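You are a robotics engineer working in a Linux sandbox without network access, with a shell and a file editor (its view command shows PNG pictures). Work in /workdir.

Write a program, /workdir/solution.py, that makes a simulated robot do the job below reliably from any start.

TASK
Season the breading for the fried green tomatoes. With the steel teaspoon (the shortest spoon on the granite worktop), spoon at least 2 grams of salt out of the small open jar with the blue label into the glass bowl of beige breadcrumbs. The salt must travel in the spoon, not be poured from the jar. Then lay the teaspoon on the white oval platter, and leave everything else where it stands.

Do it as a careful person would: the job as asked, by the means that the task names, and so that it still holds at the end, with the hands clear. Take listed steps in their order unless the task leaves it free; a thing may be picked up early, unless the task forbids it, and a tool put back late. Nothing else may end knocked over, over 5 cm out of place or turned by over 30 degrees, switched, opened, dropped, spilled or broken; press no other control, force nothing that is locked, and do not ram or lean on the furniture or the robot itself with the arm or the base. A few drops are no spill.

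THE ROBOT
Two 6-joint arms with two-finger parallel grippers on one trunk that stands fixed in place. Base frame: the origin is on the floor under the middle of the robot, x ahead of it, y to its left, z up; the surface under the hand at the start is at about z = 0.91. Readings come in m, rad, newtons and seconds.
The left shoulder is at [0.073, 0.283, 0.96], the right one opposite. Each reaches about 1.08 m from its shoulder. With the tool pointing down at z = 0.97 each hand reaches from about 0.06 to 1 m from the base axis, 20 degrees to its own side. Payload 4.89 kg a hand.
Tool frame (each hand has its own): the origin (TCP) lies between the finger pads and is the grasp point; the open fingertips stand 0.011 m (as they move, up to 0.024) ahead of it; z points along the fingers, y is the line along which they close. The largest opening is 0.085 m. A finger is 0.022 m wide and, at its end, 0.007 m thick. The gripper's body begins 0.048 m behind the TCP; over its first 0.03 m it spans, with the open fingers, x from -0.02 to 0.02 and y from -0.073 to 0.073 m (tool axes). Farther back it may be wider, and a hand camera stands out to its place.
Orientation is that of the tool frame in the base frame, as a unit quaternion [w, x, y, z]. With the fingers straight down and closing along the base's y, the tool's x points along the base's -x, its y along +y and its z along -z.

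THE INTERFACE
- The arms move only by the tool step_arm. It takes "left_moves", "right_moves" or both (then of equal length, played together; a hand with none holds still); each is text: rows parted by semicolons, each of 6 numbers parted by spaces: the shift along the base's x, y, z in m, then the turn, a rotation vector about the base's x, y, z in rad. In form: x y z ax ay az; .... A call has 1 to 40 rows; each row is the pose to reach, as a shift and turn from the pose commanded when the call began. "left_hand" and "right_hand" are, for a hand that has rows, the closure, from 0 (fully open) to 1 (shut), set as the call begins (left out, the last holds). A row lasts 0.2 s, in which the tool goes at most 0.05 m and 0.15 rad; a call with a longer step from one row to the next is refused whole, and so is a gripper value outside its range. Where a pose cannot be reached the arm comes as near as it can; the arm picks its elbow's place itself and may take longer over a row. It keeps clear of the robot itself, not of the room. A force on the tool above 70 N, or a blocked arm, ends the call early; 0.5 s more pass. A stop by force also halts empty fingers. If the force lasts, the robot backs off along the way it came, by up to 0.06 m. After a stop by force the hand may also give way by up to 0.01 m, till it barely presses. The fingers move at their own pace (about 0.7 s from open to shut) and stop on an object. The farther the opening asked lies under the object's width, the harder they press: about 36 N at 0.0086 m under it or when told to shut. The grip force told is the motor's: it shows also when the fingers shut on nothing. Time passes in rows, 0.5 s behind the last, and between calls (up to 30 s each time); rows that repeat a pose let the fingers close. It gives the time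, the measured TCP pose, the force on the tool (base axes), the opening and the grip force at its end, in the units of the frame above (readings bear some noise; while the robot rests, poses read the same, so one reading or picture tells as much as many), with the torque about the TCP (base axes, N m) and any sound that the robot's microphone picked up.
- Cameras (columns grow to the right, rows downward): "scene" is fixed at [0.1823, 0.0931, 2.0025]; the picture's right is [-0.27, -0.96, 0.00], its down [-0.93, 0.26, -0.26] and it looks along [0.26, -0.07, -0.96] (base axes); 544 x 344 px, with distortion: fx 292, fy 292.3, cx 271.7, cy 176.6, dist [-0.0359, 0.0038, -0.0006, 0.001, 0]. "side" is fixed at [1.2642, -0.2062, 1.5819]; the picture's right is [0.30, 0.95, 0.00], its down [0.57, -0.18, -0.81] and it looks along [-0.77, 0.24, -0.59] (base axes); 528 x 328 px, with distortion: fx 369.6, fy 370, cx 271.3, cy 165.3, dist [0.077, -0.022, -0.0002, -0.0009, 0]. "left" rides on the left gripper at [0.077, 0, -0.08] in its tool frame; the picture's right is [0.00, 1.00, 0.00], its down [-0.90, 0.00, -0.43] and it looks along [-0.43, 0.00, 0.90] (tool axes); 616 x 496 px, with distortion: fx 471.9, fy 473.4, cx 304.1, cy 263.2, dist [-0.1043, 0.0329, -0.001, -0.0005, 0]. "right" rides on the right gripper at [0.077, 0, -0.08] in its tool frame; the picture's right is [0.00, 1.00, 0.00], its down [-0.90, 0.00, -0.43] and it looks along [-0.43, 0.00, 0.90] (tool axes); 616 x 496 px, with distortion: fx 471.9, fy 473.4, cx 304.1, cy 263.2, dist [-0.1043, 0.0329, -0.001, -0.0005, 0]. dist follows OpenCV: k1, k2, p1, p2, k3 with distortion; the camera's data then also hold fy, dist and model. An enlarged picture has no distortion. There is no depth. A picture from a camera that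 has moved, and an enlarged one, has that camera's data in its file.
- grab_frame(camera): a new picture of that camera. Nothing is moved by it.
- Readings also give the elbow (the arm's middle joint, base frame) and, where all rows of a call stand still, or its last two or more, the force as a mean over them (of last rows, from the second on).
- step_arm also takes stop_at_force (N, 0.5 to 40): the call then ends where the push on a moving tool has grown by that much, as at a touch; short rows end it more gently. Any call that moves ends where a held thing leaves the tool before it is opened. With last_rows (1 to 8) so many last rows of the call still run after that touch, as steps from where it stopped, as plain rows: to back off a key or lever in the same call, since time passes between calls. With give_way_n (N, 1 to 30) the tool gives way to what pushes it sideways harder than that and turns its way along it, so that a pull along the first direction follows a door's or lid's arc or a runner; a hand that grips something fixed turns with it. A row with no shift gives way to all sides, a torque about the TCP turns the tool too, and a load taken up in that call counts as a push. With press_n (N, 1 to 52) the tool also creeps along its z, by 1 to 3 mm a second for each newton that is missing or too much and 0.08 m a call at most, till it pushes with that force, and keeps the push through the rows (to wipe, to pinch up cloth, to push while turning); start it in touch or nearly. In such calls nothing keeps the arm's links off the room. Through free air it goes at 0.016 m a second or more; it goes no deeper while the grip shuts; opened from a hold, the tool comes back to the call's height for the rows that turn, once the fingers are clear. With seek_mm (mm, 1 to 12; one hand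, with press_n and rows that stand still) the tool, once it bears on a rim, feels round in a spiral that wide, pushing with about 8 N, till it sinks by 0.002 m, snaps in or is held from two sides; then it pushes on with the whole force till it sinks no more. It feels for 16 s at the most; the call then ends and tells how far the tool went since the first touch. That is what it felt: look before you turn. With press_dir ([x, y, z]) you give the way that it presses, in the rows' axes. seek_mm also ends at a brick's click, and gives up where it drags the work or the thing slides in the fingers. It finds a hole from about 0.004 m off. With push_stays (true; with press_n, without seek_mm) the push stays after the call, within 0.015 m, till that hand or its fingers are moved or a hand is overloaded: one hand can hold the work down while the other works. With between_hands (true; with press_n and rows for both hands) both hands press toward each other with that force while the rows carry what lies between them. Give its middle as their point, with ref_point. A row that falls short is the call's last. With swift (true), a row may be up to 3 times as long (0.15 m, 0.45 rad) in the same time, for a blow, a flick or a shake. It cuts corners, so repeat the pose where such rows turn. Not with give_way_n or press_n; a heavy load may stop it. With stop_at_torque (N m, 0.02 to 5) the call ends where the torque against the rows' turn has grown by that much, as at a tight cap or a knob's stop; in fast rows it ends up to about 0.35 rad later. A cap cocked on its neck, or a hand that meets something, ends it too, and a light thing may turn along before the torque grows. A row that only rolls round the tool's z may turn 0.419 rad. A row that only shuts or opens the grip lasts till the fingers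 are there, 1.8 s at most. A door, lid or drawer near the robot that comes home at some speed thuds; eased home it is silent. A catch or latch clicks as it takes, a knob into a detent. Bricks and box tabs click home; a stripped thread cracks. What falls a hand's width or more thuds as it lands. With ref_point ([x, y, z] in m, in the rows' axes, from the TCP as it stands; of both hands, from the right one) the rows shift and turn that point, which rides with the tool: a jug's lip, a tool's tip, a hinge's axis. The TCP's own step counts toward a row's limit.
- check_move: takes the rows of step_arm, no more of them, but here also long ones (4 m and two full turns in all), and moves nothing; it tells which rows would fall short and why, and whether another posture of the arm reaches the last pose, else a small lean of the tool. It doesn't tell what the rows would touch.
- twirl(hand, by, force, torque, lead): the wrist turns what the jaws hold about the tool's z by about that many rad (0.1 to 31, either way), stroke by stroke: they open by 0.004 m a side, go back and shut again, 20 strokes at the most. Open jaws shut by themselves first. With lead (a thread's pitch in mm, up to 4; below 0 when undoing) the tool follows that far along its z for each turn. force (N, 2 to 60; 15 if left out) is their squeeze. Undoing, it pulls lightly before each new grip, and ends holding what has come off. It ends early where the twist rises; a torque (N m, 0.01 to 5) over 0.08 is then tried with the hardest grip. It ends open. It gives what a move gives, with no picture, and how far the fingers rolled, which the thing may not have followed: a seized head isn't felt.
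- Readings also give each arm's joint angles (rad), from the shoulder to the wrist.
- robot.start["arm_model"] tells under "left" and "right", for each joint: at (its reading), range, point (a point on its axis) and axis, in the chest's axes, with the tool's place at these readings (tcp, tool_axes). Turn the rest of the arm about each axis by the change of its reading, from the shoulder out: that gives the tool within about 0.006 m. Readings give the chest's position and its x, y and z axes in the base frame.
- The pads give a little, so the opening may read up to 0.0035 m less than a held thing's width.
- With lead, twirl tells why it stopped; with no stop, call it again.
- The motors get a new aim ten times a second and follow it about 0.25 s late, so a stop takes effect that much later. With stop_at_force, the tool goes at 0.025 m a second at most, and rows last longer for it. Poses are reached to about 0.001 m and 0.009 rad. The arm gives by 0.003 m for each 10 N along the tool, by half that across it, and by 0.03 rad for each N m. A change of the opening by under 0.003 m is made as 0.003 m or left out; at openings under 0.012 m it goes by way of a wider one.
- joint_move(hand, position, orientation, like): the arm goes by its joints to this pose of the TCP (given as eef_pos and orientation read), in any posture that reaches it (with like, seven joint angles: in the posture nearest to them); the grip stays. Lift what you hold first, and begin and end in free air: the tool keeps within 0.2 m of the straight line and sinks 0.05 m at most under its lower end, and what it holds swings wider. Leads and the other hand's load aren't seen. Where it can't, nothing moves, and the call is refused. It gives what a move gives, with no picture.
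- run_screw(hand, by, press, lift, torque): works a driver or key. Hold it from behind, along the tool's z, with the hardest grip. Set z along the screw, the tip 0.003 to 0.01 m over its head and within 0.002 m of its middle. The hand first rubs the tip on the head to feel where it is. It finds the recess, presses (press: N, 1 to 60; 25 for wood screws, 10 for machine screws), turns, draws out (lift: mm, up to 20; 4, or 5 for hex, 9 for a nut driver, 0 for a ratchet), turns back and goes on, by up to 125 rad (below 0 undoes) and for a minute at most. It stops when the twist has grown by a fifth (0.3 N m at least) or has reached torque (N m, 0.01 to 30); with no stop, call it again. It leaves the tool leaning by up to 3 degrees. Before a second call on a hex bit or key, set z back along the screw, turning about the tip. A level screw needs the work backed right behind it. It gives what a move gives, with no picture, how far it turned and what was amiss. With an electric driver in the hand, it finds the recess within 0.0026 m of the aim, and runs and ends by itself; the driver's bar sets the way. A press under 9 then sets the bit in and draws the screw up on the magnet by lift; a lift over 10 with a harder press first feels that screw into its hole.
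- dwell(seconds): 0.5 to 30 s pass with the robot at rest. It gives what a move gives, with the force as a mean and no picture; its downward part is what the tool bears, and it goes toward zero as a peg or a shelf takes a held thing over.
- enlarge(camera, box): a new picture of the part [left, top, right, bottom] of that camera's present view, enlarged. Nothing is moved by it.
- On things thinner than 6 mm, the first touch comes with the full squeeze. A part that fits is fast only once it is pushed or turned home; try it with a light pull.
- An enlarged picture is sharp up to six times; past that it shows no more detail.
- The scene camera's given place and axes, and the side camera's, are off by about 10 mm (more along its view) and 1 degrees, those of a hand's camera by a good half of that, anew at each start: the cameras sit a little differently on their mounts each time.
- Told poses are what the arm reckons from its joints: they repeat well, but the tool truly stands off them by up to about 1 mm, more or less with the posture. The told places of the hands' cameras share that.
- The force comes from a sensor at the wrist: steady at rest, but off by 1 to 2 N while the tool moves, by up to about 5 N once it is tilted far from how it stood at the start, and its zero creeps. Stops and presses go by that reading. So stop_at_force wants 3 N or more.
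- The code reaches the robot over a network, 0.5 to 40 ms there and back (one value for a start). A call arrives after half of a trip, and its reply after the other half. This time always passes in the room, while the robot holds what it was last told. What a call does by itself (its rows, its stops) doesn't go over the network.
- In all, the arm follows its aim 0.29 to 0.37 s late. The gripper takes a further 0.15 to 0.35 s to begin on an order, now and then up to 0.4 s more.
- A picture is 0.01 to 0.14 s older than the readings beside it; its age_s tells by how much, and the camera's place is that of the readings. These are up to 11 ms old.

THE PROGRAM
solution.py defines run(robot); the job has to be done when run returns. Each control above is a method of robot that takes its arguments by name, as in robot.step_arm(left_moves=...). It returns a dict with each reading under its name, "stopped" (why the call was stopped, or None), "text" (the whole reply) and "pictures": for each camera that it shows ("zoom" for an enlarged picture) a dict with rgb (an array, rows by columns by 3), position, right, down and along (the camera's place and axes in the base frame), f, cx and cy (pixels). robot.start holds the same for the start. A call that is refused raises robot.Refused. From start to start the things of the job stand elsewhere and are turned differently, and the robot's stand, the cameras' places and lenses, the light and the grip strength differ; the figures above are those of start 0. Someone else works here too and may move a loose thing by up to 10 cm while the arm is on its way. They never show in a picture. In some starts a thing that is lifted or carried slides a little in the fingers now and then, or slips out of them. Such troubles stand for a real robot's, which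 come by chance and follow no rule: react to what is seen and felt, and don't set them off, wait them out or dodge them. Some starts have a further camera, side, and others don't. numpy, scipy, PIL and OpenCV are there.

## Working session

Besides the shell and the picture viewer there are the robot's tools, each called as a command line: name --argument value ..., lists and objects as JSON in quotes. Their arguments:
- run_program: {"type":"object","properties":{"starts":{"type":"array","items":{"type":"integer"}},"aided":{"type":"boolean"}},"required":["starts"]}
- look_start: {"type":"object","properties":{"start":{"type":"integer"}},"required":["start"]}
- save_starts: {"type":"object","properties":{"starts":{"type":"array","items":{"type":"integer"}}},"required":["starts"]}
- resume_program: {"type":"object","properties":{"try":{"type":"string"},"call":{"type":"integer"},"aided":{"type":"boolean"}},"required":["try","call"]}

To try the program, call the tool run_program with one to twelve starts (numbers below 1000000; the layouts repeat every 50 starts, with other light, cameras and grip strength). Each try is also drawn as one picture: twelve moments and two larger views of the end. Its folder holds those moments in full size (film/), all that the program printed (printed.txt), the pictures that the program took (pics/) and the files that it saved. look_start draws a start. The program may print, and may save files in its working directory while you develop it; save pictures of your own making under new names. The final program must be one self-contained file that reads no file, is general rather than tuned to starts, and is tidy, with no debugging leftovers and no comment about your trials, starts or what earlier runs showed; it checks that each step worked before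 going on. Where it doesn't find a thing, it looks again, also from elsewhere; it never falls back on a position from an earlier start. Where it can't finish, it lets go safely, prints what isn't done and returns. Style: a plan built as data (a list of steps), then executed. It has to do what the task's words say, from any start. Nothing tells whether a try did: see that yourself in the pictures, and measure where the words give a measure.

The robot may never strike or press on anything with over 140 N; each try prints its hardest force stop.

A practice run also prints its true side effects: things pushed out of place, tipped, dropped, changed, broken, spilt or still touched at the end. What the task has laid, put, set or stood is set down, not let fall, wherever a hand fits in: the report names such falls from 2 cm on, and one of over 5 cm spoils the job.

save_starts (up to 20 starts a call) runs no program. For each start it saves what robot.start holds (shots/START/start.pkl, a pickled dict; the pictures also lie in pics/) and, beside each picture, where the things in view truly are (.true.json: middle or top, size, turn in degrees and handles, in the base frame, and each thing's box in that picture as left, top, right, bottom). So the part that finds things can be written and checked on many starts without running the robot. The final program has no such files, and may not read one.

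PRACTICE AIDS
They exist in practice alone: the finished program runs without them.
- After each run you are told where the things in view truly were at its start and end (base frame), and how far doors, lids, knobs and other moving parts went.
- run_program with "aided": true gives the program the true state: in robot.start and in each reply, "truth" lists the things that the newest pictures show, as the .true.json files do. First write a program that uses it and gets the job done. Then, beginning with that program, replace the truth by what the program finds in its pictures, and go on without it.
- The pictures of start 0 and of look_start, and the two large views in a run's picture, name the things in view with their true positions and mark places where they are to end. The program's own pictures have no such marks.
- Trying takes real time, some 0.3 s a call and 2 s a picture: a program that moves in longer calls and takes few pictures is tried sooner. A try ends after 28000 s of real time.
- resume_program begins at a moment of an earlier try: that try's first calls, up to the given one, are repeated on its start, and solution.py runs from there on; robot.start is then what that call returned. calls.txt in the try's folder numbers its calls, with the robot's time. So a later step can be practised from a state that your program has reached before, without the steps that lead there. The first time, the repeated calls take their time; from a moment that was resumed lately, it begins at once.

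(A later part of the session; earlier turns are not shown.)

View /workdir/v/a.png

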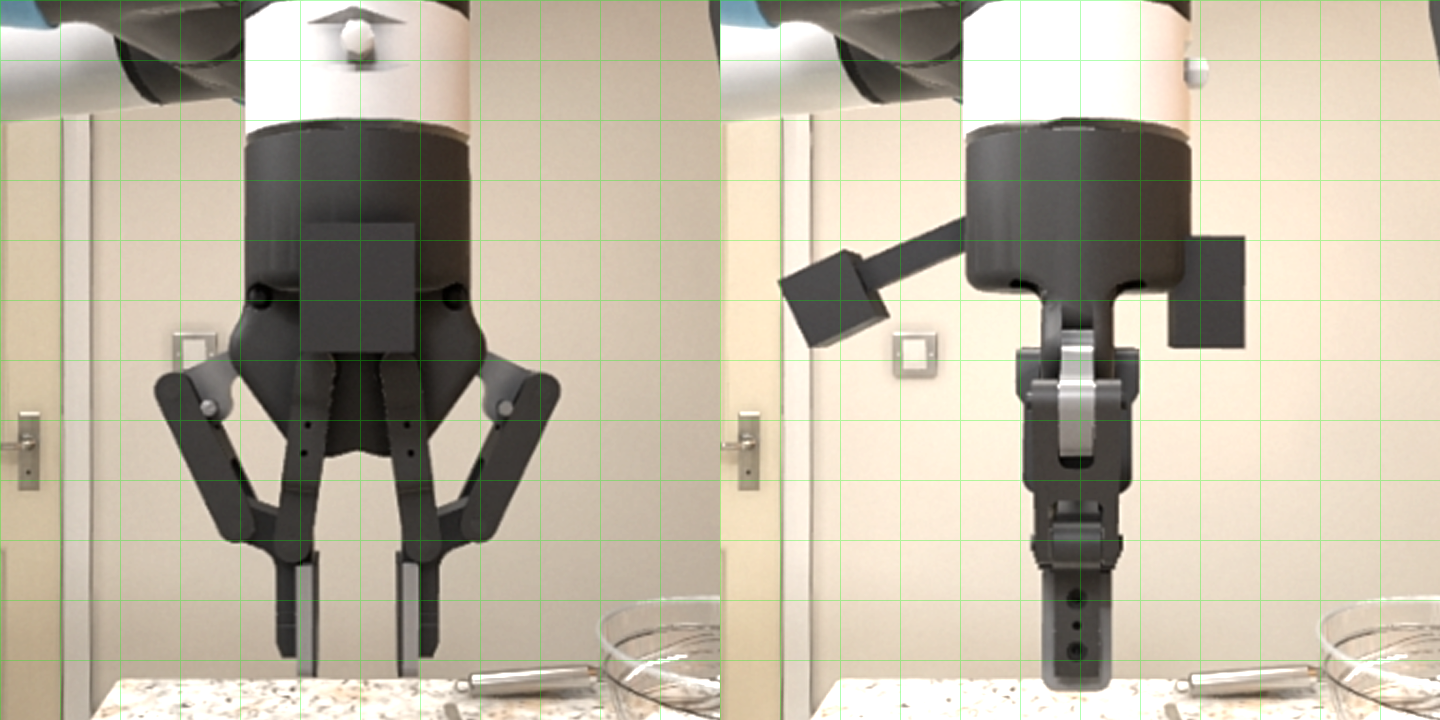

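```bash
cd /workdir; cat > src/a_head.py <<'E'
"""Spoon salt from the open jar into the bowl of breadcrumbs, then lay the teaspoon on the platter.

One hand does the work and finds everything with its own camera; the other waits high up.
Lengths are in metres. Headings, pitches and rolls are in degrees.
"""
from collections import namedtuple

import cv2
import numpy as np
from scipy import ndimage
from scipy.optimize import least_squares
from scipy.spatial.transform import Rotation

# ------------------------------------------------------------------ the things

WORKTOP_Z = 0.91

# The teaspoon as it lies: distance from the tip, half width, height of the upper edge.
SPOON_SHAPE = np.array([
    [0, 3.0, 9.8], [2, 6.2, 9.7], [6, 9.0, 9.6], [11, 11.7, 9.6], [16, 13.4, 9.7],
    [21, 14.3, 9.8], [26, 14.5, 9.9], [31, 13.9, 10.0], [36, 12.1, 10.2], [41, 8.7, 10.6],
    [44, 4.9, 11.2], [47, 2.6, 12.2], [52, 2.1, 13.0], [60, 2.2, 12.3], [70, 2.5, 10.4],
    [80, 2.9, 8.2], [90, 3.4, 6.1], [100, 3.8, 4.0], [110, 4.1, 2.4], [120, 4.3, 1.5],
    [130, 4.4, 1.4], [137, 3.8, 2.0], [140, 1.0, 2.4]]) / 1000
SPOON_LENGTH = 0.14
SPOON_BOWL_LENGTH = 0.045
SPOON_TIP_HEIGHT = 0.0096

JAR_RADIUS, JAR_HEIGHT, JAR_RING_HEIGHT = 0.030, 0.064, 0.0475
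BOWL_RADIUS, BOWL_HEIGHT = 0.102, 0.092
CRUMBS_RADIUS, CRUMBS_HEIGHT = 0.070, 0.03
PLATTER_AXES, PLATTER_HEIGHT = (0.18, 0.123), 0.028

UP = np.array([0.0, 0.0, 1.0])


class Trouble(Exception):
    """A step did not work."""


class Dropped(Trouble):
    """The spoon has left the fingers."""


# ------------------------------------------------------------------ geometry

# Where a frame is to stand: x along the heading and z up, then pitched down and rolled.
Pose = namedtuple("Pose", "point heading pitch roll", defaults=(0.0, 0.0))
# A frame that rides on the tool: its origin and axes in the tool's frame.
Frame = namedtuple("Frame", "origin axes")
# An upright cylinder that the hand keeps out of.
Obstacle = namedtuple("Obstacle", "centre radius top")


def attitude(heading, pitch=0.0, roll=0.0):
    return Rotation.from_euler("ZYX", [heading, pitch, roll], degrees=True).as_matrix()


def ahead(heading):
    return attitude(heading)[:, 0]


def bearing(start, end):
    return np.degrees(np.arctan2(end[1] - start[1], end[0] - start[0]))


def at_height(point, z):
    return np.array([point[0], point[1], z])


def gap(a, b):
    """Distance between two points, seen from above."""
    return np.hypot(a[0] - b[0], a[1] - b[1])


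def rotation_vector(matrix):
    return Rotation.from_matrix(matrix).as_rotvec()


# Pitch 0 has the fingers straight down and the camera on the heading's side of them.
HAND = Frame(np.zeros(3), np.diag([1.0, -1.0, -1.0]))


def grip_frame(distance, lean):
    """The spoon's tip frame when the fingers stand on the worktop that far from the tip."""
    axes = HAND.axes @ attitude(0, lean)
    fingertip = np.array([-0.011 * np.sign(lean), 0.0, 0.024])
    return Frame(fingertip + axes @ [distance, 0.0, SPOON_TIP_HEIGHT], axes)


E
cat > src/b_arm.py <<'E'
# ------------------------------------------------------------------ the arms

class Chain:
    """Kinematics of one arm."""

    TURNING = [0, 1, 3, 4, 5, 6]

    def __init__(self, start, side):
        model = start["arm_model"][side]
        chest = np.array(start["chest position"])
        self.zero = np.array(model["at"])[self.TURNING]
        self.points = np.array(model["point"])[self.TURNING] + chest
        axes = np.array(model["axis"])[self.TURNING]
        self.axes = axes / np.linalg.norm(axes, axis=1, keepdims=True)
        self.tcp = np.array(model["tcp"]) + chest
        self.tool = Rotation.from_matrix(np.array(model["tool_axes"]).T).as_matrix()
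        self.low, self.high = (np.array(model["range"])[self.TURNING] + [0.04, -0.04]).T
        # Turned farther out, the shoulder would meet the worktop; leaning back, the elbow the room.
        self.low[:3] = np.maximum(self.low[:3], [-0.1, -0.85, 0.3])
        self.low[4], self.high[4] = 0.3, np.pi - 0.3

    def forward(self, angles):
        """The tool's place and axes, and each joint's point and axis."""
        turns = Rotation.from_rotvec(self.axes * (angles - self.zero)[:, None]).as_matrix()
        turned, shift, points, axes = np.eye(3), np.zeros(3), [], []
        for point, axis, turn in zip(self.points, self.axes, turns):
            points.append(turned @ point + shift)
            axes.append(turned @ axis)
            shift = shift + turned @ (point - turn @ point)
            turned = turned @ turn
        return turned @ self.tcp + shift, turned @ self.tool, np.array(points), np.array(axes)

    def solve(self, place, tool, angles):
        """Joint angles near the given ones that reach the pose, or None."""
        for _ in range(20):
            now, now_tool, points, axes = self.forward(angles)
            error = np.r_[place - now, 0.3 * rotation_vector(tool @ now_tool.T)]
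            if np.linalg.norm(error) < 5e-4:
                return angles
            jacobian = np.vstack([np.cross(axes, now - points).T, 0.3 * axes.T])
            step = np.linalg.solve(jacobian.T @ jacobian + 1e-5 * np.eye(6), jacobian.T @ error)
            angles = angles + step * min(1.0, 0.3 / np.abs(step).max())
        return None


def hand_hull():
    """Points on the half-open hand and its camera, in the tool's frame."""
    sections = [(0.011, 0.027, 0.010), (0.015, 0.046, -0.027), (0.017, 0.058, -0.05),
                (0.018, 0.068, -0.075), (0.03, 0.03, -0.107), (0.03, 0.03, -0.18)]
    points = [(i * x, j * y, z) for x, y, z in sections for i in (-1, 1) for j in (-1, 0, 1)]
    points += [(x, y, z) for x, z in ((-0.056, -0.088), (0.087, -0.088), (0.098, -0.11))
               for y in (-0.017, 0.017)]
    return np.array(points)


class Arm:
    """One arm: plans straight paths for a frame on its tool, checks them and moves along them."""

    HULL = hand_hull()
    WRIST_RADIUS = 0.06

    def __init__(self, job, side):
        self.job, self.robot, self.side = job, job.robot, side
        self.chain = Chain(self.robot.start, side)
        self.eye = Eye(self)

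    def read(self, name):
        return self.job.readings[f"{self.side}_{name}"]

    def tool(self):
        w, x, y, z = self.read("orientation")
        return np.array(self.read("eef_pos")), Rotation.from_quat([x, y, z, w]).as_matrix()

    def where(self, frame):
        place, tool = self.tool()
        angles = Rotation.from_matrix(tool @ frame.axes).as_euler("ZYX", degrees=True)
        return Pose(place + tool @ frame.origin, *angles)

    def outward(self, point):
        """The heading from this arm's foot to a point."""
        return bearing(self.chain.points[0], point)

    def plan(self, frame, poses, step=0.04, turn=7.0):
        """Tool poses, one a row, through the given poses; None if no way round is free."""
        start = self.where(frame)
        windings = sorted(range(-720, 721, 360), key=lambda w: abs(poses[0].heading + w - start.heading))
        for winding in windings[:2]:
            wound = [pose._replace(heading=pose.heading + winding) for pose in poses]
            rows = self.rows_through(frame, [start] + wound, step, turn)
            if self.is_free(rows):
                return rows
        return None

    @staticmethod
    def rows_through(frame, poses, step, turn):
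        def tool_at(values):
            tool = attitude(*values[3:]) @ frame.axes.T
            return values[:3] - tool @ frame.origin, tool

        rows = []
        keys = [np.r_[pose.point, pose[1:]] for pose in poses]
        for a, b in zip(keys, keys[1:]):
            fine = [tool_at(a + (b - a) * t) for t in np.linspace(0, 1, 13)]
            shift = max(np.linalg.norm(q[0] - p[0]) for p, q in zip(fine, fine[1:]))
            swing = max(np.linalg.norm(rotation_vector(q[1] @ p[1].T)) for p, q in zip(fine, fine[1:]))
            travel = max(12 * shift, np.linalg.norm((b - a)[:3]))
            count = int(np.ceil(max(travel / step, 12 * np.degrees(swing) / turn, 1)))
            rows += [tool_at(a + (b - a) * k / count) for k in range(1, count + 1)]
        return rows

    def is_free(self, rows):
        """Whether the joints can follow the rows, with hand and wrist clear of what is known."""
        angles = np.array(self.read("joint angles"))[Chain.TURNING]
        low, high = np.minimum(self.chain.low, angles - 0.01), np.maximum(self.chain.high, angles + 0.01)
        room = min(0.004, self.room(*self.tool(), angles) - 0.001)
        for place, tool in rows:
            reached = self.chain.solve(place, tool, angles)
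            if reached is None or np.abs(reached - angles).max() > 0.5:
                return False
            angles = reached
            if (angles < low).any() or (angles > high).any() or self.room(place, tool, angles) < room:
                return False
        return True

    def room(self, place, tool, angles):
        """The least distance from the hand and the wrist to an obstacle."""
        wrist = self.chain.forward(angles)[2][3:]
        wrist = np.vstack([wrist, place - 0.242 * tool[:, 2]])
        points = np.vstack([place + self.HULL @ tool.T, wrist])
        radii = np.r_[np.zeros(len(self.HULL)), np.full(len(wrist), self.WRIST_RADIUS)]
        least = wrist[:, 2].min() - self.WRIST_RADIUS - self.job.worktop - PLATTER_HEIGHT
        for obstacle in self.job.obstacles.values():
            beside = np.linalg.norm(points[:, :2] - obstacle.centre[:2], axis=1) - obstacle.radius
            least = min(least, (np.maximum(beside, points[:, 2] - obstacle.top) - radii).min())
        return least

    def row_text(self, rows):
        place, tool = self.tool()
        moves = [np.r_[p - place, rotation_vector(r @ tool.T)] for p, r in rows]
        return "; ".join(" ".join(f"{value:.5f}" for value in move) for move in moves)

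    def reaches(self, rows):
        """Asks the robot, which also knows its own body and its other arm."""
        first_turn = [row for row in rows[:22:3]]
        reply = self.robot.check_move(**{f"{self.side}_moves": self.row_text(first_turn)})
        return "fall short" not in reply["text"]

    def follow(self, rows, closure=None, touch=None, settle=2):
        """Runs the rows. With touch (N), returns whether a touch ended them."""
        for part in np.array_split(np.arange(len(rows)), -(-len(rows) // self.rows_per_call(rows))):
            chunk = [rows[i] for i in part]
            order = {f"{self.side}_moves": self.row_text(chunk + chunk[-1:] * (0 if touch else settle))}
            if closure is not None:
                order[f"{self.side}_hand"] = closure
            if touch:
                order["stop_at_force"] = touch
            self.job.readings = reply = self.robot.step_arm(**order)
            self.job.check_grip(self)
            if reply["stopped"] and touch:
                return True
            if reply["stopped"]:
                raise Trouble(f"the {self.side} arm was stopped: {reply['stopped']}")
            if np.linalg.norm(self.tool()[0] - chunk[-1][0]) > 0.008:
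                raise Trouble(f"the {self.side} arm fell short of its aim")
        return False

    @staticmethod
    def rows_per_call(rows):
        """So many rows that one call turns the tool by well under half a turn."""
        turns = [np.linalg.norm(rotation_vector(b[1] @ a[1].T)) for a, b in zip(rows, rows[1:])]
        return int(min(37, 2.8 / max(turns + [0.01])))

    def move(self, frame, poses, step=0.04, turn=7.0, **how):
        rows = self.plan(frame, poses, step, turn)
        if rows is None:
            raise Trouble(f"the {self.side} arm finds no free way")
        return self.follow(rows, **how)

    def by_way_of(self, frame, pose, height):
        """Poses that rise to a height, cross over and come down to the given pose."""
        start = self.where(frame)
        height = max(height, pose.point[2])
        poses = [pose._replace(point=at_height(pose.point, height)), pose]
        if start.point[2] < height - 0.01:
            return [start._replace(point=at_height(start.point, height))], poses
        return [], poses

    def rise(self, frame, height, step=0.02):
        start = self.where(frame)
        if start.point[2] < height - 0.005:
            self.move(frame, [start._replace(point=at_height(start.point, height))], step, settle=0)

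    def set_fingers(self, closure):
        self.follow([self.tool()], closure=closure)


E
cat > src/c_eye.py <<'E'
# ------------------------------------------------------------------ pictures

class View:
    """A picture with its camera's geometry."""

    def __init__(self, picture, mount_error):
        self.picture = picture
        self.rgb = np.asarray(picture["rgb"], np.float32)
        self.focal = np.array([picture["f"], picture.get("fy", picture["f"])])
        self.middle = np.array([picture["cx"], picture["cy"]])
        self.lens = np.array(picture.get("dist", np.zeros(5)), float)
        self.place(mount_error)

    def place(self, mount_error):
        told = np.column_stack([self.picture[name] for name in ("right", "down", "along")])
        self.origin = self.picture["position"] + told @ mount_error[:3]
        self.axes = (Rotation.from_matrix(told) * Rotation.from_rotvec(mount_error[3:])).as_matrix()

    def project(self, points):
        """Pixels of points in the base frame; far off the picture for those out of view."""
        local = (points - self.origin) @ self.axes
        x, y = np.moveaxis(local[..., :2] / np.maximum(local[..., 2:], 1e-6), -1, 0)
        x, y = np.clip(x, -1.2, 1.2), np.clip(y, -1.2, 1.2)
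        k1, k2, p1, p2, k3 = self.lens
        r = x * x + y * y
        gain = 1 + r * (k1 + r * (k2 + r * k3))
        bent = np.stack([x * gain + 2 * p1 * x * y + p2 * (r + 2 * x * x),
                         y * gain + 2 * p2 * x * y + p1 * (r + 2 * y * y)], -1)
        return bent * self.focal + self.middle

    def on_level(self, pixels, z):
        """Where the rays through the pixels meet a level plane."""
        bent = ((pixels - self.middle) / self.focal).reshape(-1, 1, 2)
        straight = cv2.undistortPoints(bent, np.eye(3), self.lens).reshape(-1, 2)
        rays = np.c_[straight, np.ones(len(straight))] @ self.axes.T
        return self.origin + rays * ((z - self.origin[2]) / rays[:, 2:])

    def sees(self, points, border=2):
        pixels = self.project(points)
        size = np.array(self.rgb.shape[1::-1])
        return ((pixels >= border) & (pixels <= size - 1 - border)).all(-1)

    def sample(self, points, image=None):
        """An image's values at a two-dimensional array of points."""
        pixels = self.project(points).astype(np.float32)
        return cv2.remap(self.rgb if image is None else image, pixels[..., 0], pixels[..., 1],
                         cv2.INTER_LINEAR, borderMode=cv2.BORDER_REPLICATE)

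    def from_above(self, z, cell, centre=None, half=0.45):
        """A map of the level z (rows along x, columns along y): colours, what is seen, points."""
        if centre is None:
            centre = self.on_level(np.array(self.rgb.shape[1::-1]) / 2, z)[0]
        steps = np.arange(-half, half, cell)
        x, y = np.meshgrid(centre[0] + steps, centre[1] + steps, indexing="ij")
        points = np.stack([x, y, np.full_like(x, z)], -1)
        seen = self.sees(points)
        if seen.any():
            box = ndimage.find_objects(seen.astype(int))[0]
            points, seen = points[box], seen[box]
        pixels_per_cell = cell * self.focal[0] / np.linalg.norm(at_height(centre, z) - self.origin)
        image = cv2.GaussianBlur(self.rgb, (0, 0), 0.4 * pixels_per_cell) if pixels_per_cell > 1.5 else None
        return self.sample(points, image), seen, points


class Eye:
    """A hand's camera, and the error of its mount once that is measured."""

    def __init__(self, arm):
        self.arm = arm
        self.mount_error = np.zeros(6)
        self.calibrated = False
        self.first = arm.robot.start["pictures"][arm.side]
        view = View(self.first, self.mount_error)
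        place, tool = arm.tool()
        self.origin, self.axes = tool.T @ (view.origin - place), tool.T @ view.axes
        # Pitch 0 looks straight down, with the heading at the top of the picture.
        self.frame = Frame(self.origin, np.column_stack([-self.axes[:, 1], -self.axes[:, 0], -self.axes[:, 2]]))

    def take(self):
        return View(self.arm.robot.grab_frame(camera=self.arm.side)["pictures"][self.arm.side], self.mount_error)

    def enlarge(self, points, margin):
        """An enlarged picture of the given points and that many pixels round them."""
        place, tool = self.arm.tool()
        right, down, along = (tool @ self.axes).T
        now = dict(self.first, position=place + tool @ self.origin, right=right, down=down, along=along)
        view = View(now, self.mount_error)
        pixels, size = view.project(points), np.array(view.rgb.shape[1::-1])
        corners = np.r_[np.clip(pixels.min(0) - margin, 0, size - 40), np.clip(pixels.max(0) + margin, 40, size)]
        reply = self.arm.robot.enlarge(camera=self.arm.side, box=[int(c) for c in corners])
        return View(reply["pictures"]["zoom"], self.mount_error)

    def tool_of(self, view):
        """The tool's pose when the picture was taken."""
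        told = View(view.picture, np.zeros(6))
        tool = told.axes @ self.axes.T
        return told.origin - tool @ self.origin, tool

    def look_at(self, target, distance, aims):
        """Brings the camera to the first of the aims (heading, pitch) that it can reach."""
        for heading, pitch in aims:
            pose = Pose(target + distance * attitude(heading, pitch)[:, 2], heading, pitch)
            rows = self.arm.plan(self.frame, [pose])
            if rows:
                self.arm.follow(rows)
                return True
        return False


E
cat > dev_common.py <<'E'
import pickle
def truth(job,name):
    for t in job.robot.truth:
        if t['name']==name:return t
class Spy:
    def __init__(s,robot): s.r=robot;s.start=robot.start;s.Refused=robot.Refused;s.truth=list(robot.start.get('truth') or []);s.n=0;s.tag=''
    def __getattr__(s,name):
        f=getattr(s.r,name)
        def g(**kw):
            r=f(**kw);s.n+=1
            if r.get('truth'):
                names={t['name'] for t in r['truth']}
                s.truth=list(r['truth'])+[t for t in s.truth if t['name'] not in names]
            if r.get('pictures'):
                pickle.dump(dict(pic=list(r['pictures'].values())[0],truth=s.truth,tag=s.tag,readings={k:v for k,v in s.job.readings.items() if k not in('pictures','truth','text')},mount=[a.eye.mount_error for a in s.job.arms.values()],worktop=s.job.worktop),open(f'p{s.n:03d}_{s.tag}.pkl','wb'))
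            if r.get('stopped') and 'as much as was asked' not in r['stopped']:print('STOP',s.n,r['stopped'])
            if r.get('sound') : print('SOUND',s.n,r['sound'])
            return r
        return g
E
cat > exp7.py <<'E'
class Job:
    def __init__(s,robot):
        s.robot=robot;robot.job=s;s.readings=robot.start;s.worktop=0.91;s.obstacles={}
        s.arms={k:Arm(s,k) for k in('left','right')}
    def check_grip(s,arm):pass
def inhand(J,A,G,label):
    t=truth(J,'teaspoon');P=A.where(G)
    c=P.point+attitude(*P[1:])@[-0.07,0,-0.0026]
    d=attitude(*P[1:]).T@(np.array(t['centre'])-c)
    print(label,'t=%.0f'%J.readings['t'],'off mm',np.round(d*1000,1),'tilt',t['tilt'],'vs %.1f'%P.pitch,'w',A.read('gripper_width'),A.read('grip_force'),'jar',truth(J,'salt jar')['centre'])
def run(robot):
    robot=Spy(robot);J=Job(robot);A=J.arms['left'];B=J.arms['right'];E=A.eye
    B.rise(HAND,1.28,0.04);B.move(HAND,[Pose(np.array([0.42,-0.275,1.52]),180,45)])
    print(B.read('joint angles'))
    A.rise(HAND,1.22,0.04)
    for i,(x,y) in enumerate([(0.78,0.12),(0.36,0.24),(0.38,-0.14)]):
        tgt=np.array([x,y,0.91]);robot.tag=f'survey{i}'
        o=A.outward(tgt)
        print(E.look_at(tgt,0.45,[(h,p) for p in([0,15,30] if i else [20,35]) for h in(180,135,90,45)]),np.round(A.where(E.frame)[1:]),A.read('joint angles'));E.take()
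    t=truth(J,'teaspoon');sp=at_height(t['centre'],0.91)
    spot=np.array([0.37,-0.13,0.91])
    for i,(h,p,d) in enumerate([(210,-10,0.3),(140,25,0.25),(70,-15,0.3),(0,10,0.25)]):
        robot.tag=f'cal{i}';print(E.look_at(spot,d,[(h,p)]));E.take()
    t=truth(J,'teaspoon');h=t['yaw'];tip=at_height(t['centre'],0.91+SPOON_TIP_HEIGHT)+0.07*ahead(h)
    G=grip_frame(0.092,30)
    A.move(G,[Pose(tip+[0,0,0.11]+0.03*ahead(h)*0,h)],closure=0.7);robot.tag='above';E.take()
    t=truth(J,'teaspoon');h=t['yaw'];tip=at_height(t['centre'],0.91+SPOON_TIP_HEIGHT)+0.07*ahead(h)
    A.move(G,[Pose(tip+[0,0,0.1],h),Pose(tip+[0,0,0.02],h)],step=0.02);robot.tag='near';E.take()
    A.move(G,[Pose(tip+[0,0,0.004],h)],step=0.01)
    print(A.move(G,[Pose(tip-[0,0,0.005],h)],step=0.001,touch=4),A.where(G).point-tip)
    P=A.where(G);A.move(G,[P._replace(point=P.point+[0,0,0.001])]);A.set_fingers(1)
    def zoom(tag):
        robot.tag=tag;P=A.where(G);R=attitude(*P[1:])
        E.enlarge(P.point+np.array([[0,0,0],[-0.07,0,0],[-0.02,0.015,0],[-0.02,-0.015,0]])@R.T,25);inhand(J,A,G,tag)
    zoom('shut');A.rise(G,1.02);zoom('lift')
    jar=np.array(truth(J,'salt jar')['centre']);H=20
    def P(u,z,th):return Pose(at_height(jar,0.91+z/1000)+u/1000*ahead(H),H,th)
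    A.move(G,[P(22,110,0)]);zoom('overjar');robot.tag='overjarfull';E.take()
    jar=np.array(truth(J,'salt jar')['centre'])
    A.move(G,[P(-2,70,75)]);zoom('steep')
    A.move(G,[P(-2,28,75)],step=0.008)
    A.move(G,[P(-1,8,73),P(10,7,62),P(21,8,54)],step=0.003,turn=2.5);zoom('swept')
    A.move(G,[P(21.5,20,46),P(21.5,30,38),P(21.5,40,29),P(21.5,50,19),P(21.5,60,10),P(21.5,80,-5)],step=0.004,turn=3);zoom('loaded')
    A.rise(G,1.03)
    bowl=np.array(truth(J,'crumb bowl')['centre'])
    A.move(G,[Pose(at_height(bowl,1.04),20,-5)],step=0.025);zoom('overbowl');robot.tag='overbowlfull';E.take()
    A.move(G,[Pose(at_height(bowl,1.0),30,20,-20),Pose(at_height(bowl,0.985),50,65,-70)],turn=5)
    A.move(G,[Pose(at_height(bowl,1.0),30,20,-20),Pose(at_height(bowl,1.04),20,0)]);zoom('empty')
    pl=np.array(truth(J,'serving platter')['centre']);tip=at_height(pl,0.93)+[0,0.05,0]
    A.move(G,[Pose(tip+[0,0,0.15],90)]);zoom('overplatter');robot.tag='overplatterfull';E.take()
    A.move(G,[Pose(tip+[0,0,0.01],90)],step=0.02)
    print(A.move(G,[Pose(tip-[0,0,0.02],90)],step=0.002,touch=4),A.where(G).point)
    A.set_fingers(0.7);A.rise(G,1.05);robot.tag='laid';E.take()
E
cat src/a_head.py src/b_arm.py src/c_eye.py dev_common.py exp7.py > solution.py; python3 -c "import solution"
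```

```text
(no output)
```

run_program --starts '[1,4,10,13]' --aided true

```text
start 1: the program crashed; ended at 14 s after 8 calls; force stops 0; side effects: none; picture: runs/009_start1/film.png
truly, at the start (base frame, m): teaspoon middle [0.364, -0.13, 0.917], turned -114.0 degrees; salt jar middle [0.527, -0.102, 0.942], turned 91.0 degrees; crumb bowl middle [0.821, 0.084, 0.956], turned -90.0 degrees; serving platter middle [0.32, 0.2, 0.924], turned -90.0 degrees; salt jar cap middle [0.57, -0.25, 0.918], turned -90.0 degrees; green tomato slice middle [0.554, 0.224, 0.92], turned -168.0 degrees; green tomato slice middle [0.543, 0.144, 0.92], turned 145.0 degrees; baking tray middle [0.591, 0.174, 0.922], turned -92.0 degrees; green tomato slice middle [0.544, 0.303, 0.92], turned -121.0 degrees; paper towel middle [0.591, 0.173, 0.914], its own corners [[0.484, 0.352, 0.915], [0.474, 0.0, 0.914], [0.698, -0.006, 0.914], [0.708, 0.346, 0.914]], 100% lying open; green tomato slice middle [0.663, 0.207, 0.92], turned 4.0 degrees; green tomato slice middle [0.55, 0.059, 0.92], turned 98.0 degrees; green tomato slice middle [0.653, 0.293, 0.92], turned 51.0 degrees; green tomato slice middle [0.666, 0.135, 0.921], turned -43.0 degrees; green tomato slice middle [0.656, 0.059, 0.92], turned -90.0 degrees; glass lid middle [0.82, -0.287, 1.093], turned -109.0 degrees
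truly, at the end (base frame, m): teaspoon middle [0.364, -0.13, 0.917], turned -114.0 degrees; salt jar middle [0.527, -0.102, 0.942], turned 91.0 degrees; crumb bowl middle [0.821, 0.084, 0.956], turned -90.0 degrees; serving platter middle [0.32, 0.2, 0.924], turned -90.0 degrees; salt jar cap middle [0.57, -0.25, 0.918], turned -90.0 degrees; green tomato slice middle [0.55, 0.059, 0.92], turned 98.0 degrees
[0.052, -0.387, 0.0, 1.204, 1.599, 1.602, 0.038]
True [180.  35.  -0.] [0.302, 0.222, 0.0, 1.19, 1.562, 1.621, 0.3]
True [-180.    0.    0.] [0.105, -0.012, 0.0, 1.243, 0.792, 1.525, 0.096]
Traceback (most recent call last):
  File "solution.py", line 433, in run
    print(E.look_at(tgt,0.45,[(h,p) for p in([0,15,30] if i else [20,35]) for h in(180,135,90,45)]),np.round(A.where(E.frame)[1:]),A.read('joint angles'));E.take()
          ~~~~~~~~~^^^^^^^^^^^^^^^^^^^^^^^^^^^^^^^^^^^^^^^^^^^^^^^^^^^^^^^^^^^^^^^^^^^^^^^^^^^^^^^^
  File "solution.py", line 391, in look_at
    self.arm.follow(rows)
    ~~~~~~~~~~~~~~~^^^^^^
  File "solution.py", line 254, in follow
    raise Trouble(f"the {self.side} arm fell short of its aim")
<run_path>.Trouble: the left arm fell short of its aim

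start 4: the program crashed; ended at 14 s after 7 calls; force stops 0; side effects: none; picture: runs/009_start4/film.png
truly, at the start (base frame, m): teaspoon middle [0.356, -0.17, 0.917], turned 38.0 degrees; salt jar middle [0.516, 0.002, 0.942], turned 52.0 degrees; crumb bowl middle [0.821, 0.184, 0.956], turned -90.0 degrees; serving platter middle [0.32, 0.3, 0.924], turned -90.0 degrees; salt jar cap middle [0.57, -0.15, 0.918], turned -90.0 degrees; green tomato slice middle [0.544, 0.403, 0.92], turned -121.0 degrees; glass lid middle [0.82, -0.187, 1.093], turned -109.0 degrees; green tomato slice middle [0.554, 0.324, 0.92], turned -168.0 degrees; green tomato slice middle [0.653, 0.393, 0.92], turned 51.0 degrees; baking tray middle [0.591, 0.274, 0.922], turned -92.0 degrees; paper towel middle [0.591, 0.273, 0.914], its own corners [[0.484, 0.452, 0.915], [0.474, 0.1, 0.914], [0.698, 0.094, 0.914], [0.708, 0.446, 0.914]], 100% lying open; green tomato slice middle [0.663, 0.307, 0.92], turned 4.0 degrees; green tomato slice middle [0.543, 0.244, 0.92], turned 145.0 degrees; electric skillet middle [0.818, -0.181, 0.992], turned -90.0 degrees; green tomato slice middle [0.666, 0.235, 0.921], turned -43.0 degrees; bamboo board middle [0.795, -0.194, 0.919], turned -90.0 degrees
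truly, at the end (base frame, m): teaspoon middle [0.356, -0.17, 0.917], turned 38.0 degrees; salt jar middle [0.516, 0.002, 0.942], turned 52.0 degrees; crumb bowl middle [0.821, 0.184, 0.956], turned -90.0 degrees; serving platter middle [0.32, 0.3, 0.924], turned -90.0 degrees; salt jar cap middle [0.57, -0.15, 0.918], turned -90.0 degrees
[0.059, -0.387, 0.0, 1.208, 1.604, 1.614, 0.038]
True [-180.   35.    0.] [0.3, 0.216, 0.0, 1.201, 1.576, 1.614, 0.302]
True [180.   0.   0.] [0.101, -0.012, 0.0, 1.241, 0.789, 1.525, 0.082]
Traceback (most recent call last):
  File "solution.py", line 433, in run
    print(E.look_at(tgt,0.45,[(h,p) for p in([0,15,30] if i else [20,35]) for h in(180,135,90,45)]),np.round(A.where(E.frame)[1:]),A.read('joint angles'));E.take()
          ~~~~~~~~~^^^^^^^^^^^^^^^^^^^^^^^^^^^^^^^^^^^^^^^^^^^^^^^^^^^^^^^^^^^^^^^^^^^^^^^^^^^^^^^^
  File "solution.py", line 391, in look_at
    self.arm.follow(rows)
    ~~~~~~~~~~~~~~~^^^^^^
  File "solution.py", line 254, in follow
    raise Trouble(f"the {self.side} arm fell short of its aim")
<run_path>.Trouble: the left arm fell short of its aim

start 10: the program crashed; ended at 14 s after 8 calls; force stops 0; side effects: none; picture: runs/009_start10/film.png
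truly, at the start (base frame, m): teaspoon middle [0.322, -0.219, 0.917], turned -15.0 degrees; salt jar middle [0.487, -0.041, 0.942], turned -118.0 degrees; crumb bowl middle [0.821, 0.134, 0.956], turned -90.0 degrees; serving platter middle [0.32, 0.25, 0.924], turned -90.0 degrees; green tomato slice middle [0.554, 0.274, 0.92], turned -168.0 degrees; green tomato slice middle [0.543, 0.194, 0.92], turned 145.0 degrees; salt jar cap middle [0.57, -0.2, 0.918], turned -90.0 degrees; green tomato slice middle [0.544, 0.353, 0.92], turned -121.0 degrees; baking tray middle [0.591, 0.224, 0.922], turned -92.0 degrees; paper towel middle [0.591, 0.223, 0.914], its own corners [[0.484, 0.402, 0.915], [0.474, 0.05, 0.914], [0.698, 0.044, 0.914], [0.708, 0.396, 0.914]], 100% lying open; green tomato slice middle [0.55, 0.109, 0.92], turned 98.0 degrees; green tomato slice middle [0.663, 0.257, 0.92], turned 4.0 degrees; green tomato slice middle [0.653, 0.343, 0.92], turned 51.0 degrees; glass lid middle [0.82, -0.237, 1.093], turned -109.0 degrees; green tomato slice middle [0.666, 0.185, 0.921], turned -43.0 degrees; green tomato slice middle [0.656, 0.109, 0.92], turned -90.0 degrees
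truly, at the end (base frame, m): teaspoon middle [0.322, -0.219, 0.917], turned -15.0 degrees; salt jar middle [0.487, -0.041, 0.942], turned -118.0 degrees; crumb bowl middle [0.821, 0.134, 0.956], turned -90.0 degrees; serving platter middle [0.32, 0.25, 0.924], turned -90.0 degrees; salt jar cap middle [0.57, -0.2, 0.918], turned -90.0 degrees
[0.056, -0.387, 0.0, 1.206, 1.602, 1.609, 0.037]
True [180.  35.  -0.] [0.305, 0.213, 0.0, 1.194, 1.566, 1.625, 0.304]
True [-180.   -0.    0.] [0.098, -0.007, 0.0, 1.227, 0.775, 1.522, 0.089]
Traceback (most recent call last):
  File "solution.py", line 433, in run
    print(E.look_at(tgt,0.45,[(h,p) for p in([0,15,30] if i else [20,35]) for h in(180,135,90,45)]),np.round(A.where(E.frame)[1:]),A.read('joint angles'));E.take()
          ~~~~~~~~~^^^^^^^^^^^^^^^^^^^^^^^^^^^^^^^^^^^^^^^^^^^^^^^^^^^^^^^^^^^^^^^^^^^^^^^^^^^^^^^^
  File "solution.py", line 391, in look_at
    self.arm.follow(rows)
    ~~~~~~~~~~~~~~~^^^^^^
  File "solution.py", line 254, in follow
    raise Trouble(f"the {self.side} arm fell short of its aim")
<run_path>.Trouble: the left arm fell short of its aim

start 13: the program crashed; ended at 14 s after 8 calls; force stops 0; side effects: none; picture: runs/009_start13/film.png
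truly, at the start (base frame, m): teaspoon middle [0.298, -0.11, 0.917], turned 166.0 degrees; salt jar middle [0.461, -0.049, 0.942], turned -34.0 degrees; crumb bowl middle [0.821, 0.134, 0.956], turned -90.0 degrees; serving platter middle [0.289, 0.223, 0.924], turned 87.0 degrees; salt jar cap middle [0.57, -0.2, 0.918], turned -90.0 degrees; green tomato slice middle [0.544, 0.353, 0.92], turned -121.0 degrees; green tomato slice middle [0.554, 0.274, 0.92], turned -168.0 degrees; green tomato slice middle [0.543, 0.194, 0.92], turned 145.0 degrees; baking tray middle [0.591, 0.224, 0.922], turned -92.0 degrees; paper towel middle [0.591, 0.223, 0.914], its own corners [[0.484, 0.402, 0.915], [0.474, 0.05, 0.914], [0.698, 0.044, 0.914], [0.708, 0.396, 0.914]], 100% lying open; glass lid middle [0.82, -0.237, 1.093], turned -109.0 degrees; green tomato slice middle [0.653, 0.343, 0.92], turned 51.0 degrees; green tomato slice middle [0.663, 0.257, 0.92], turned 4.0 degrees; green tomato slice middle [0.55, 0.109, 0.92], turned 98.0 degrees; electric skillet middle [0.818, -0.231, 0.992], turned -90.0 degrees; green tomato slice middle [0.666, 0.185, 0.921], turned -43.0 degrees
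truly, at the end (base frame, m): teaspoon middle [0.298, -0.11, 0.917], turned 166.0 degrees; salt jar middle [0.461, -0.049, 0.942], turned -34.0 degrees; crumb bowl middle [0.821, 0.134, 0.956], turned -90.0 degrees; serving platter middle [0.289, 0.223, 0.924], turned 87.0 degrees; salt jar cap middle [0.57, -0.2, 0.918], turned -90.0 degrees
[0.052, -0.389, 0.0, 1.211, 1.606, 1.606, 0.037]
True [-180.   35.    0.] [0.302, 0.222, 0.0, 1.19, 1.569, 1.618, 0.3]
True [180.   0.   0.] [0.101, -0.007, 0.0, 1.237, 0.787, 1.527, 0.091]
Traceback (most recent call last):
  File "solution.py", line 433, in run
    print(E.look_at(tgt,0.45,[(h,p) for p in([0,15,30] if i else [20,35]) for h in(180,135,90,45)]),np.round(A.where(E.frame)[1:]),A.read('joint angles'));E.take()
          ~~~~~~~~~^^^^^^^^^^^^^^^^^^^^^^^^^^^^^^^^^^^^^^^^^^^^^^^^^^^^^^^^^^^^^^^^^^^^^^^^^^^^^^^^
  File "solution.py", line 391, in look_at
    self.arm.follow(rows)
    ~~~~~~~~~~~~~~~^^^^^^
  File "solution.py", line 254, in follow
    raise Trouble(f"the {self.side} arm fell short of its aim")
<run_path>.Trouble: the left arm fell short of its aim
```

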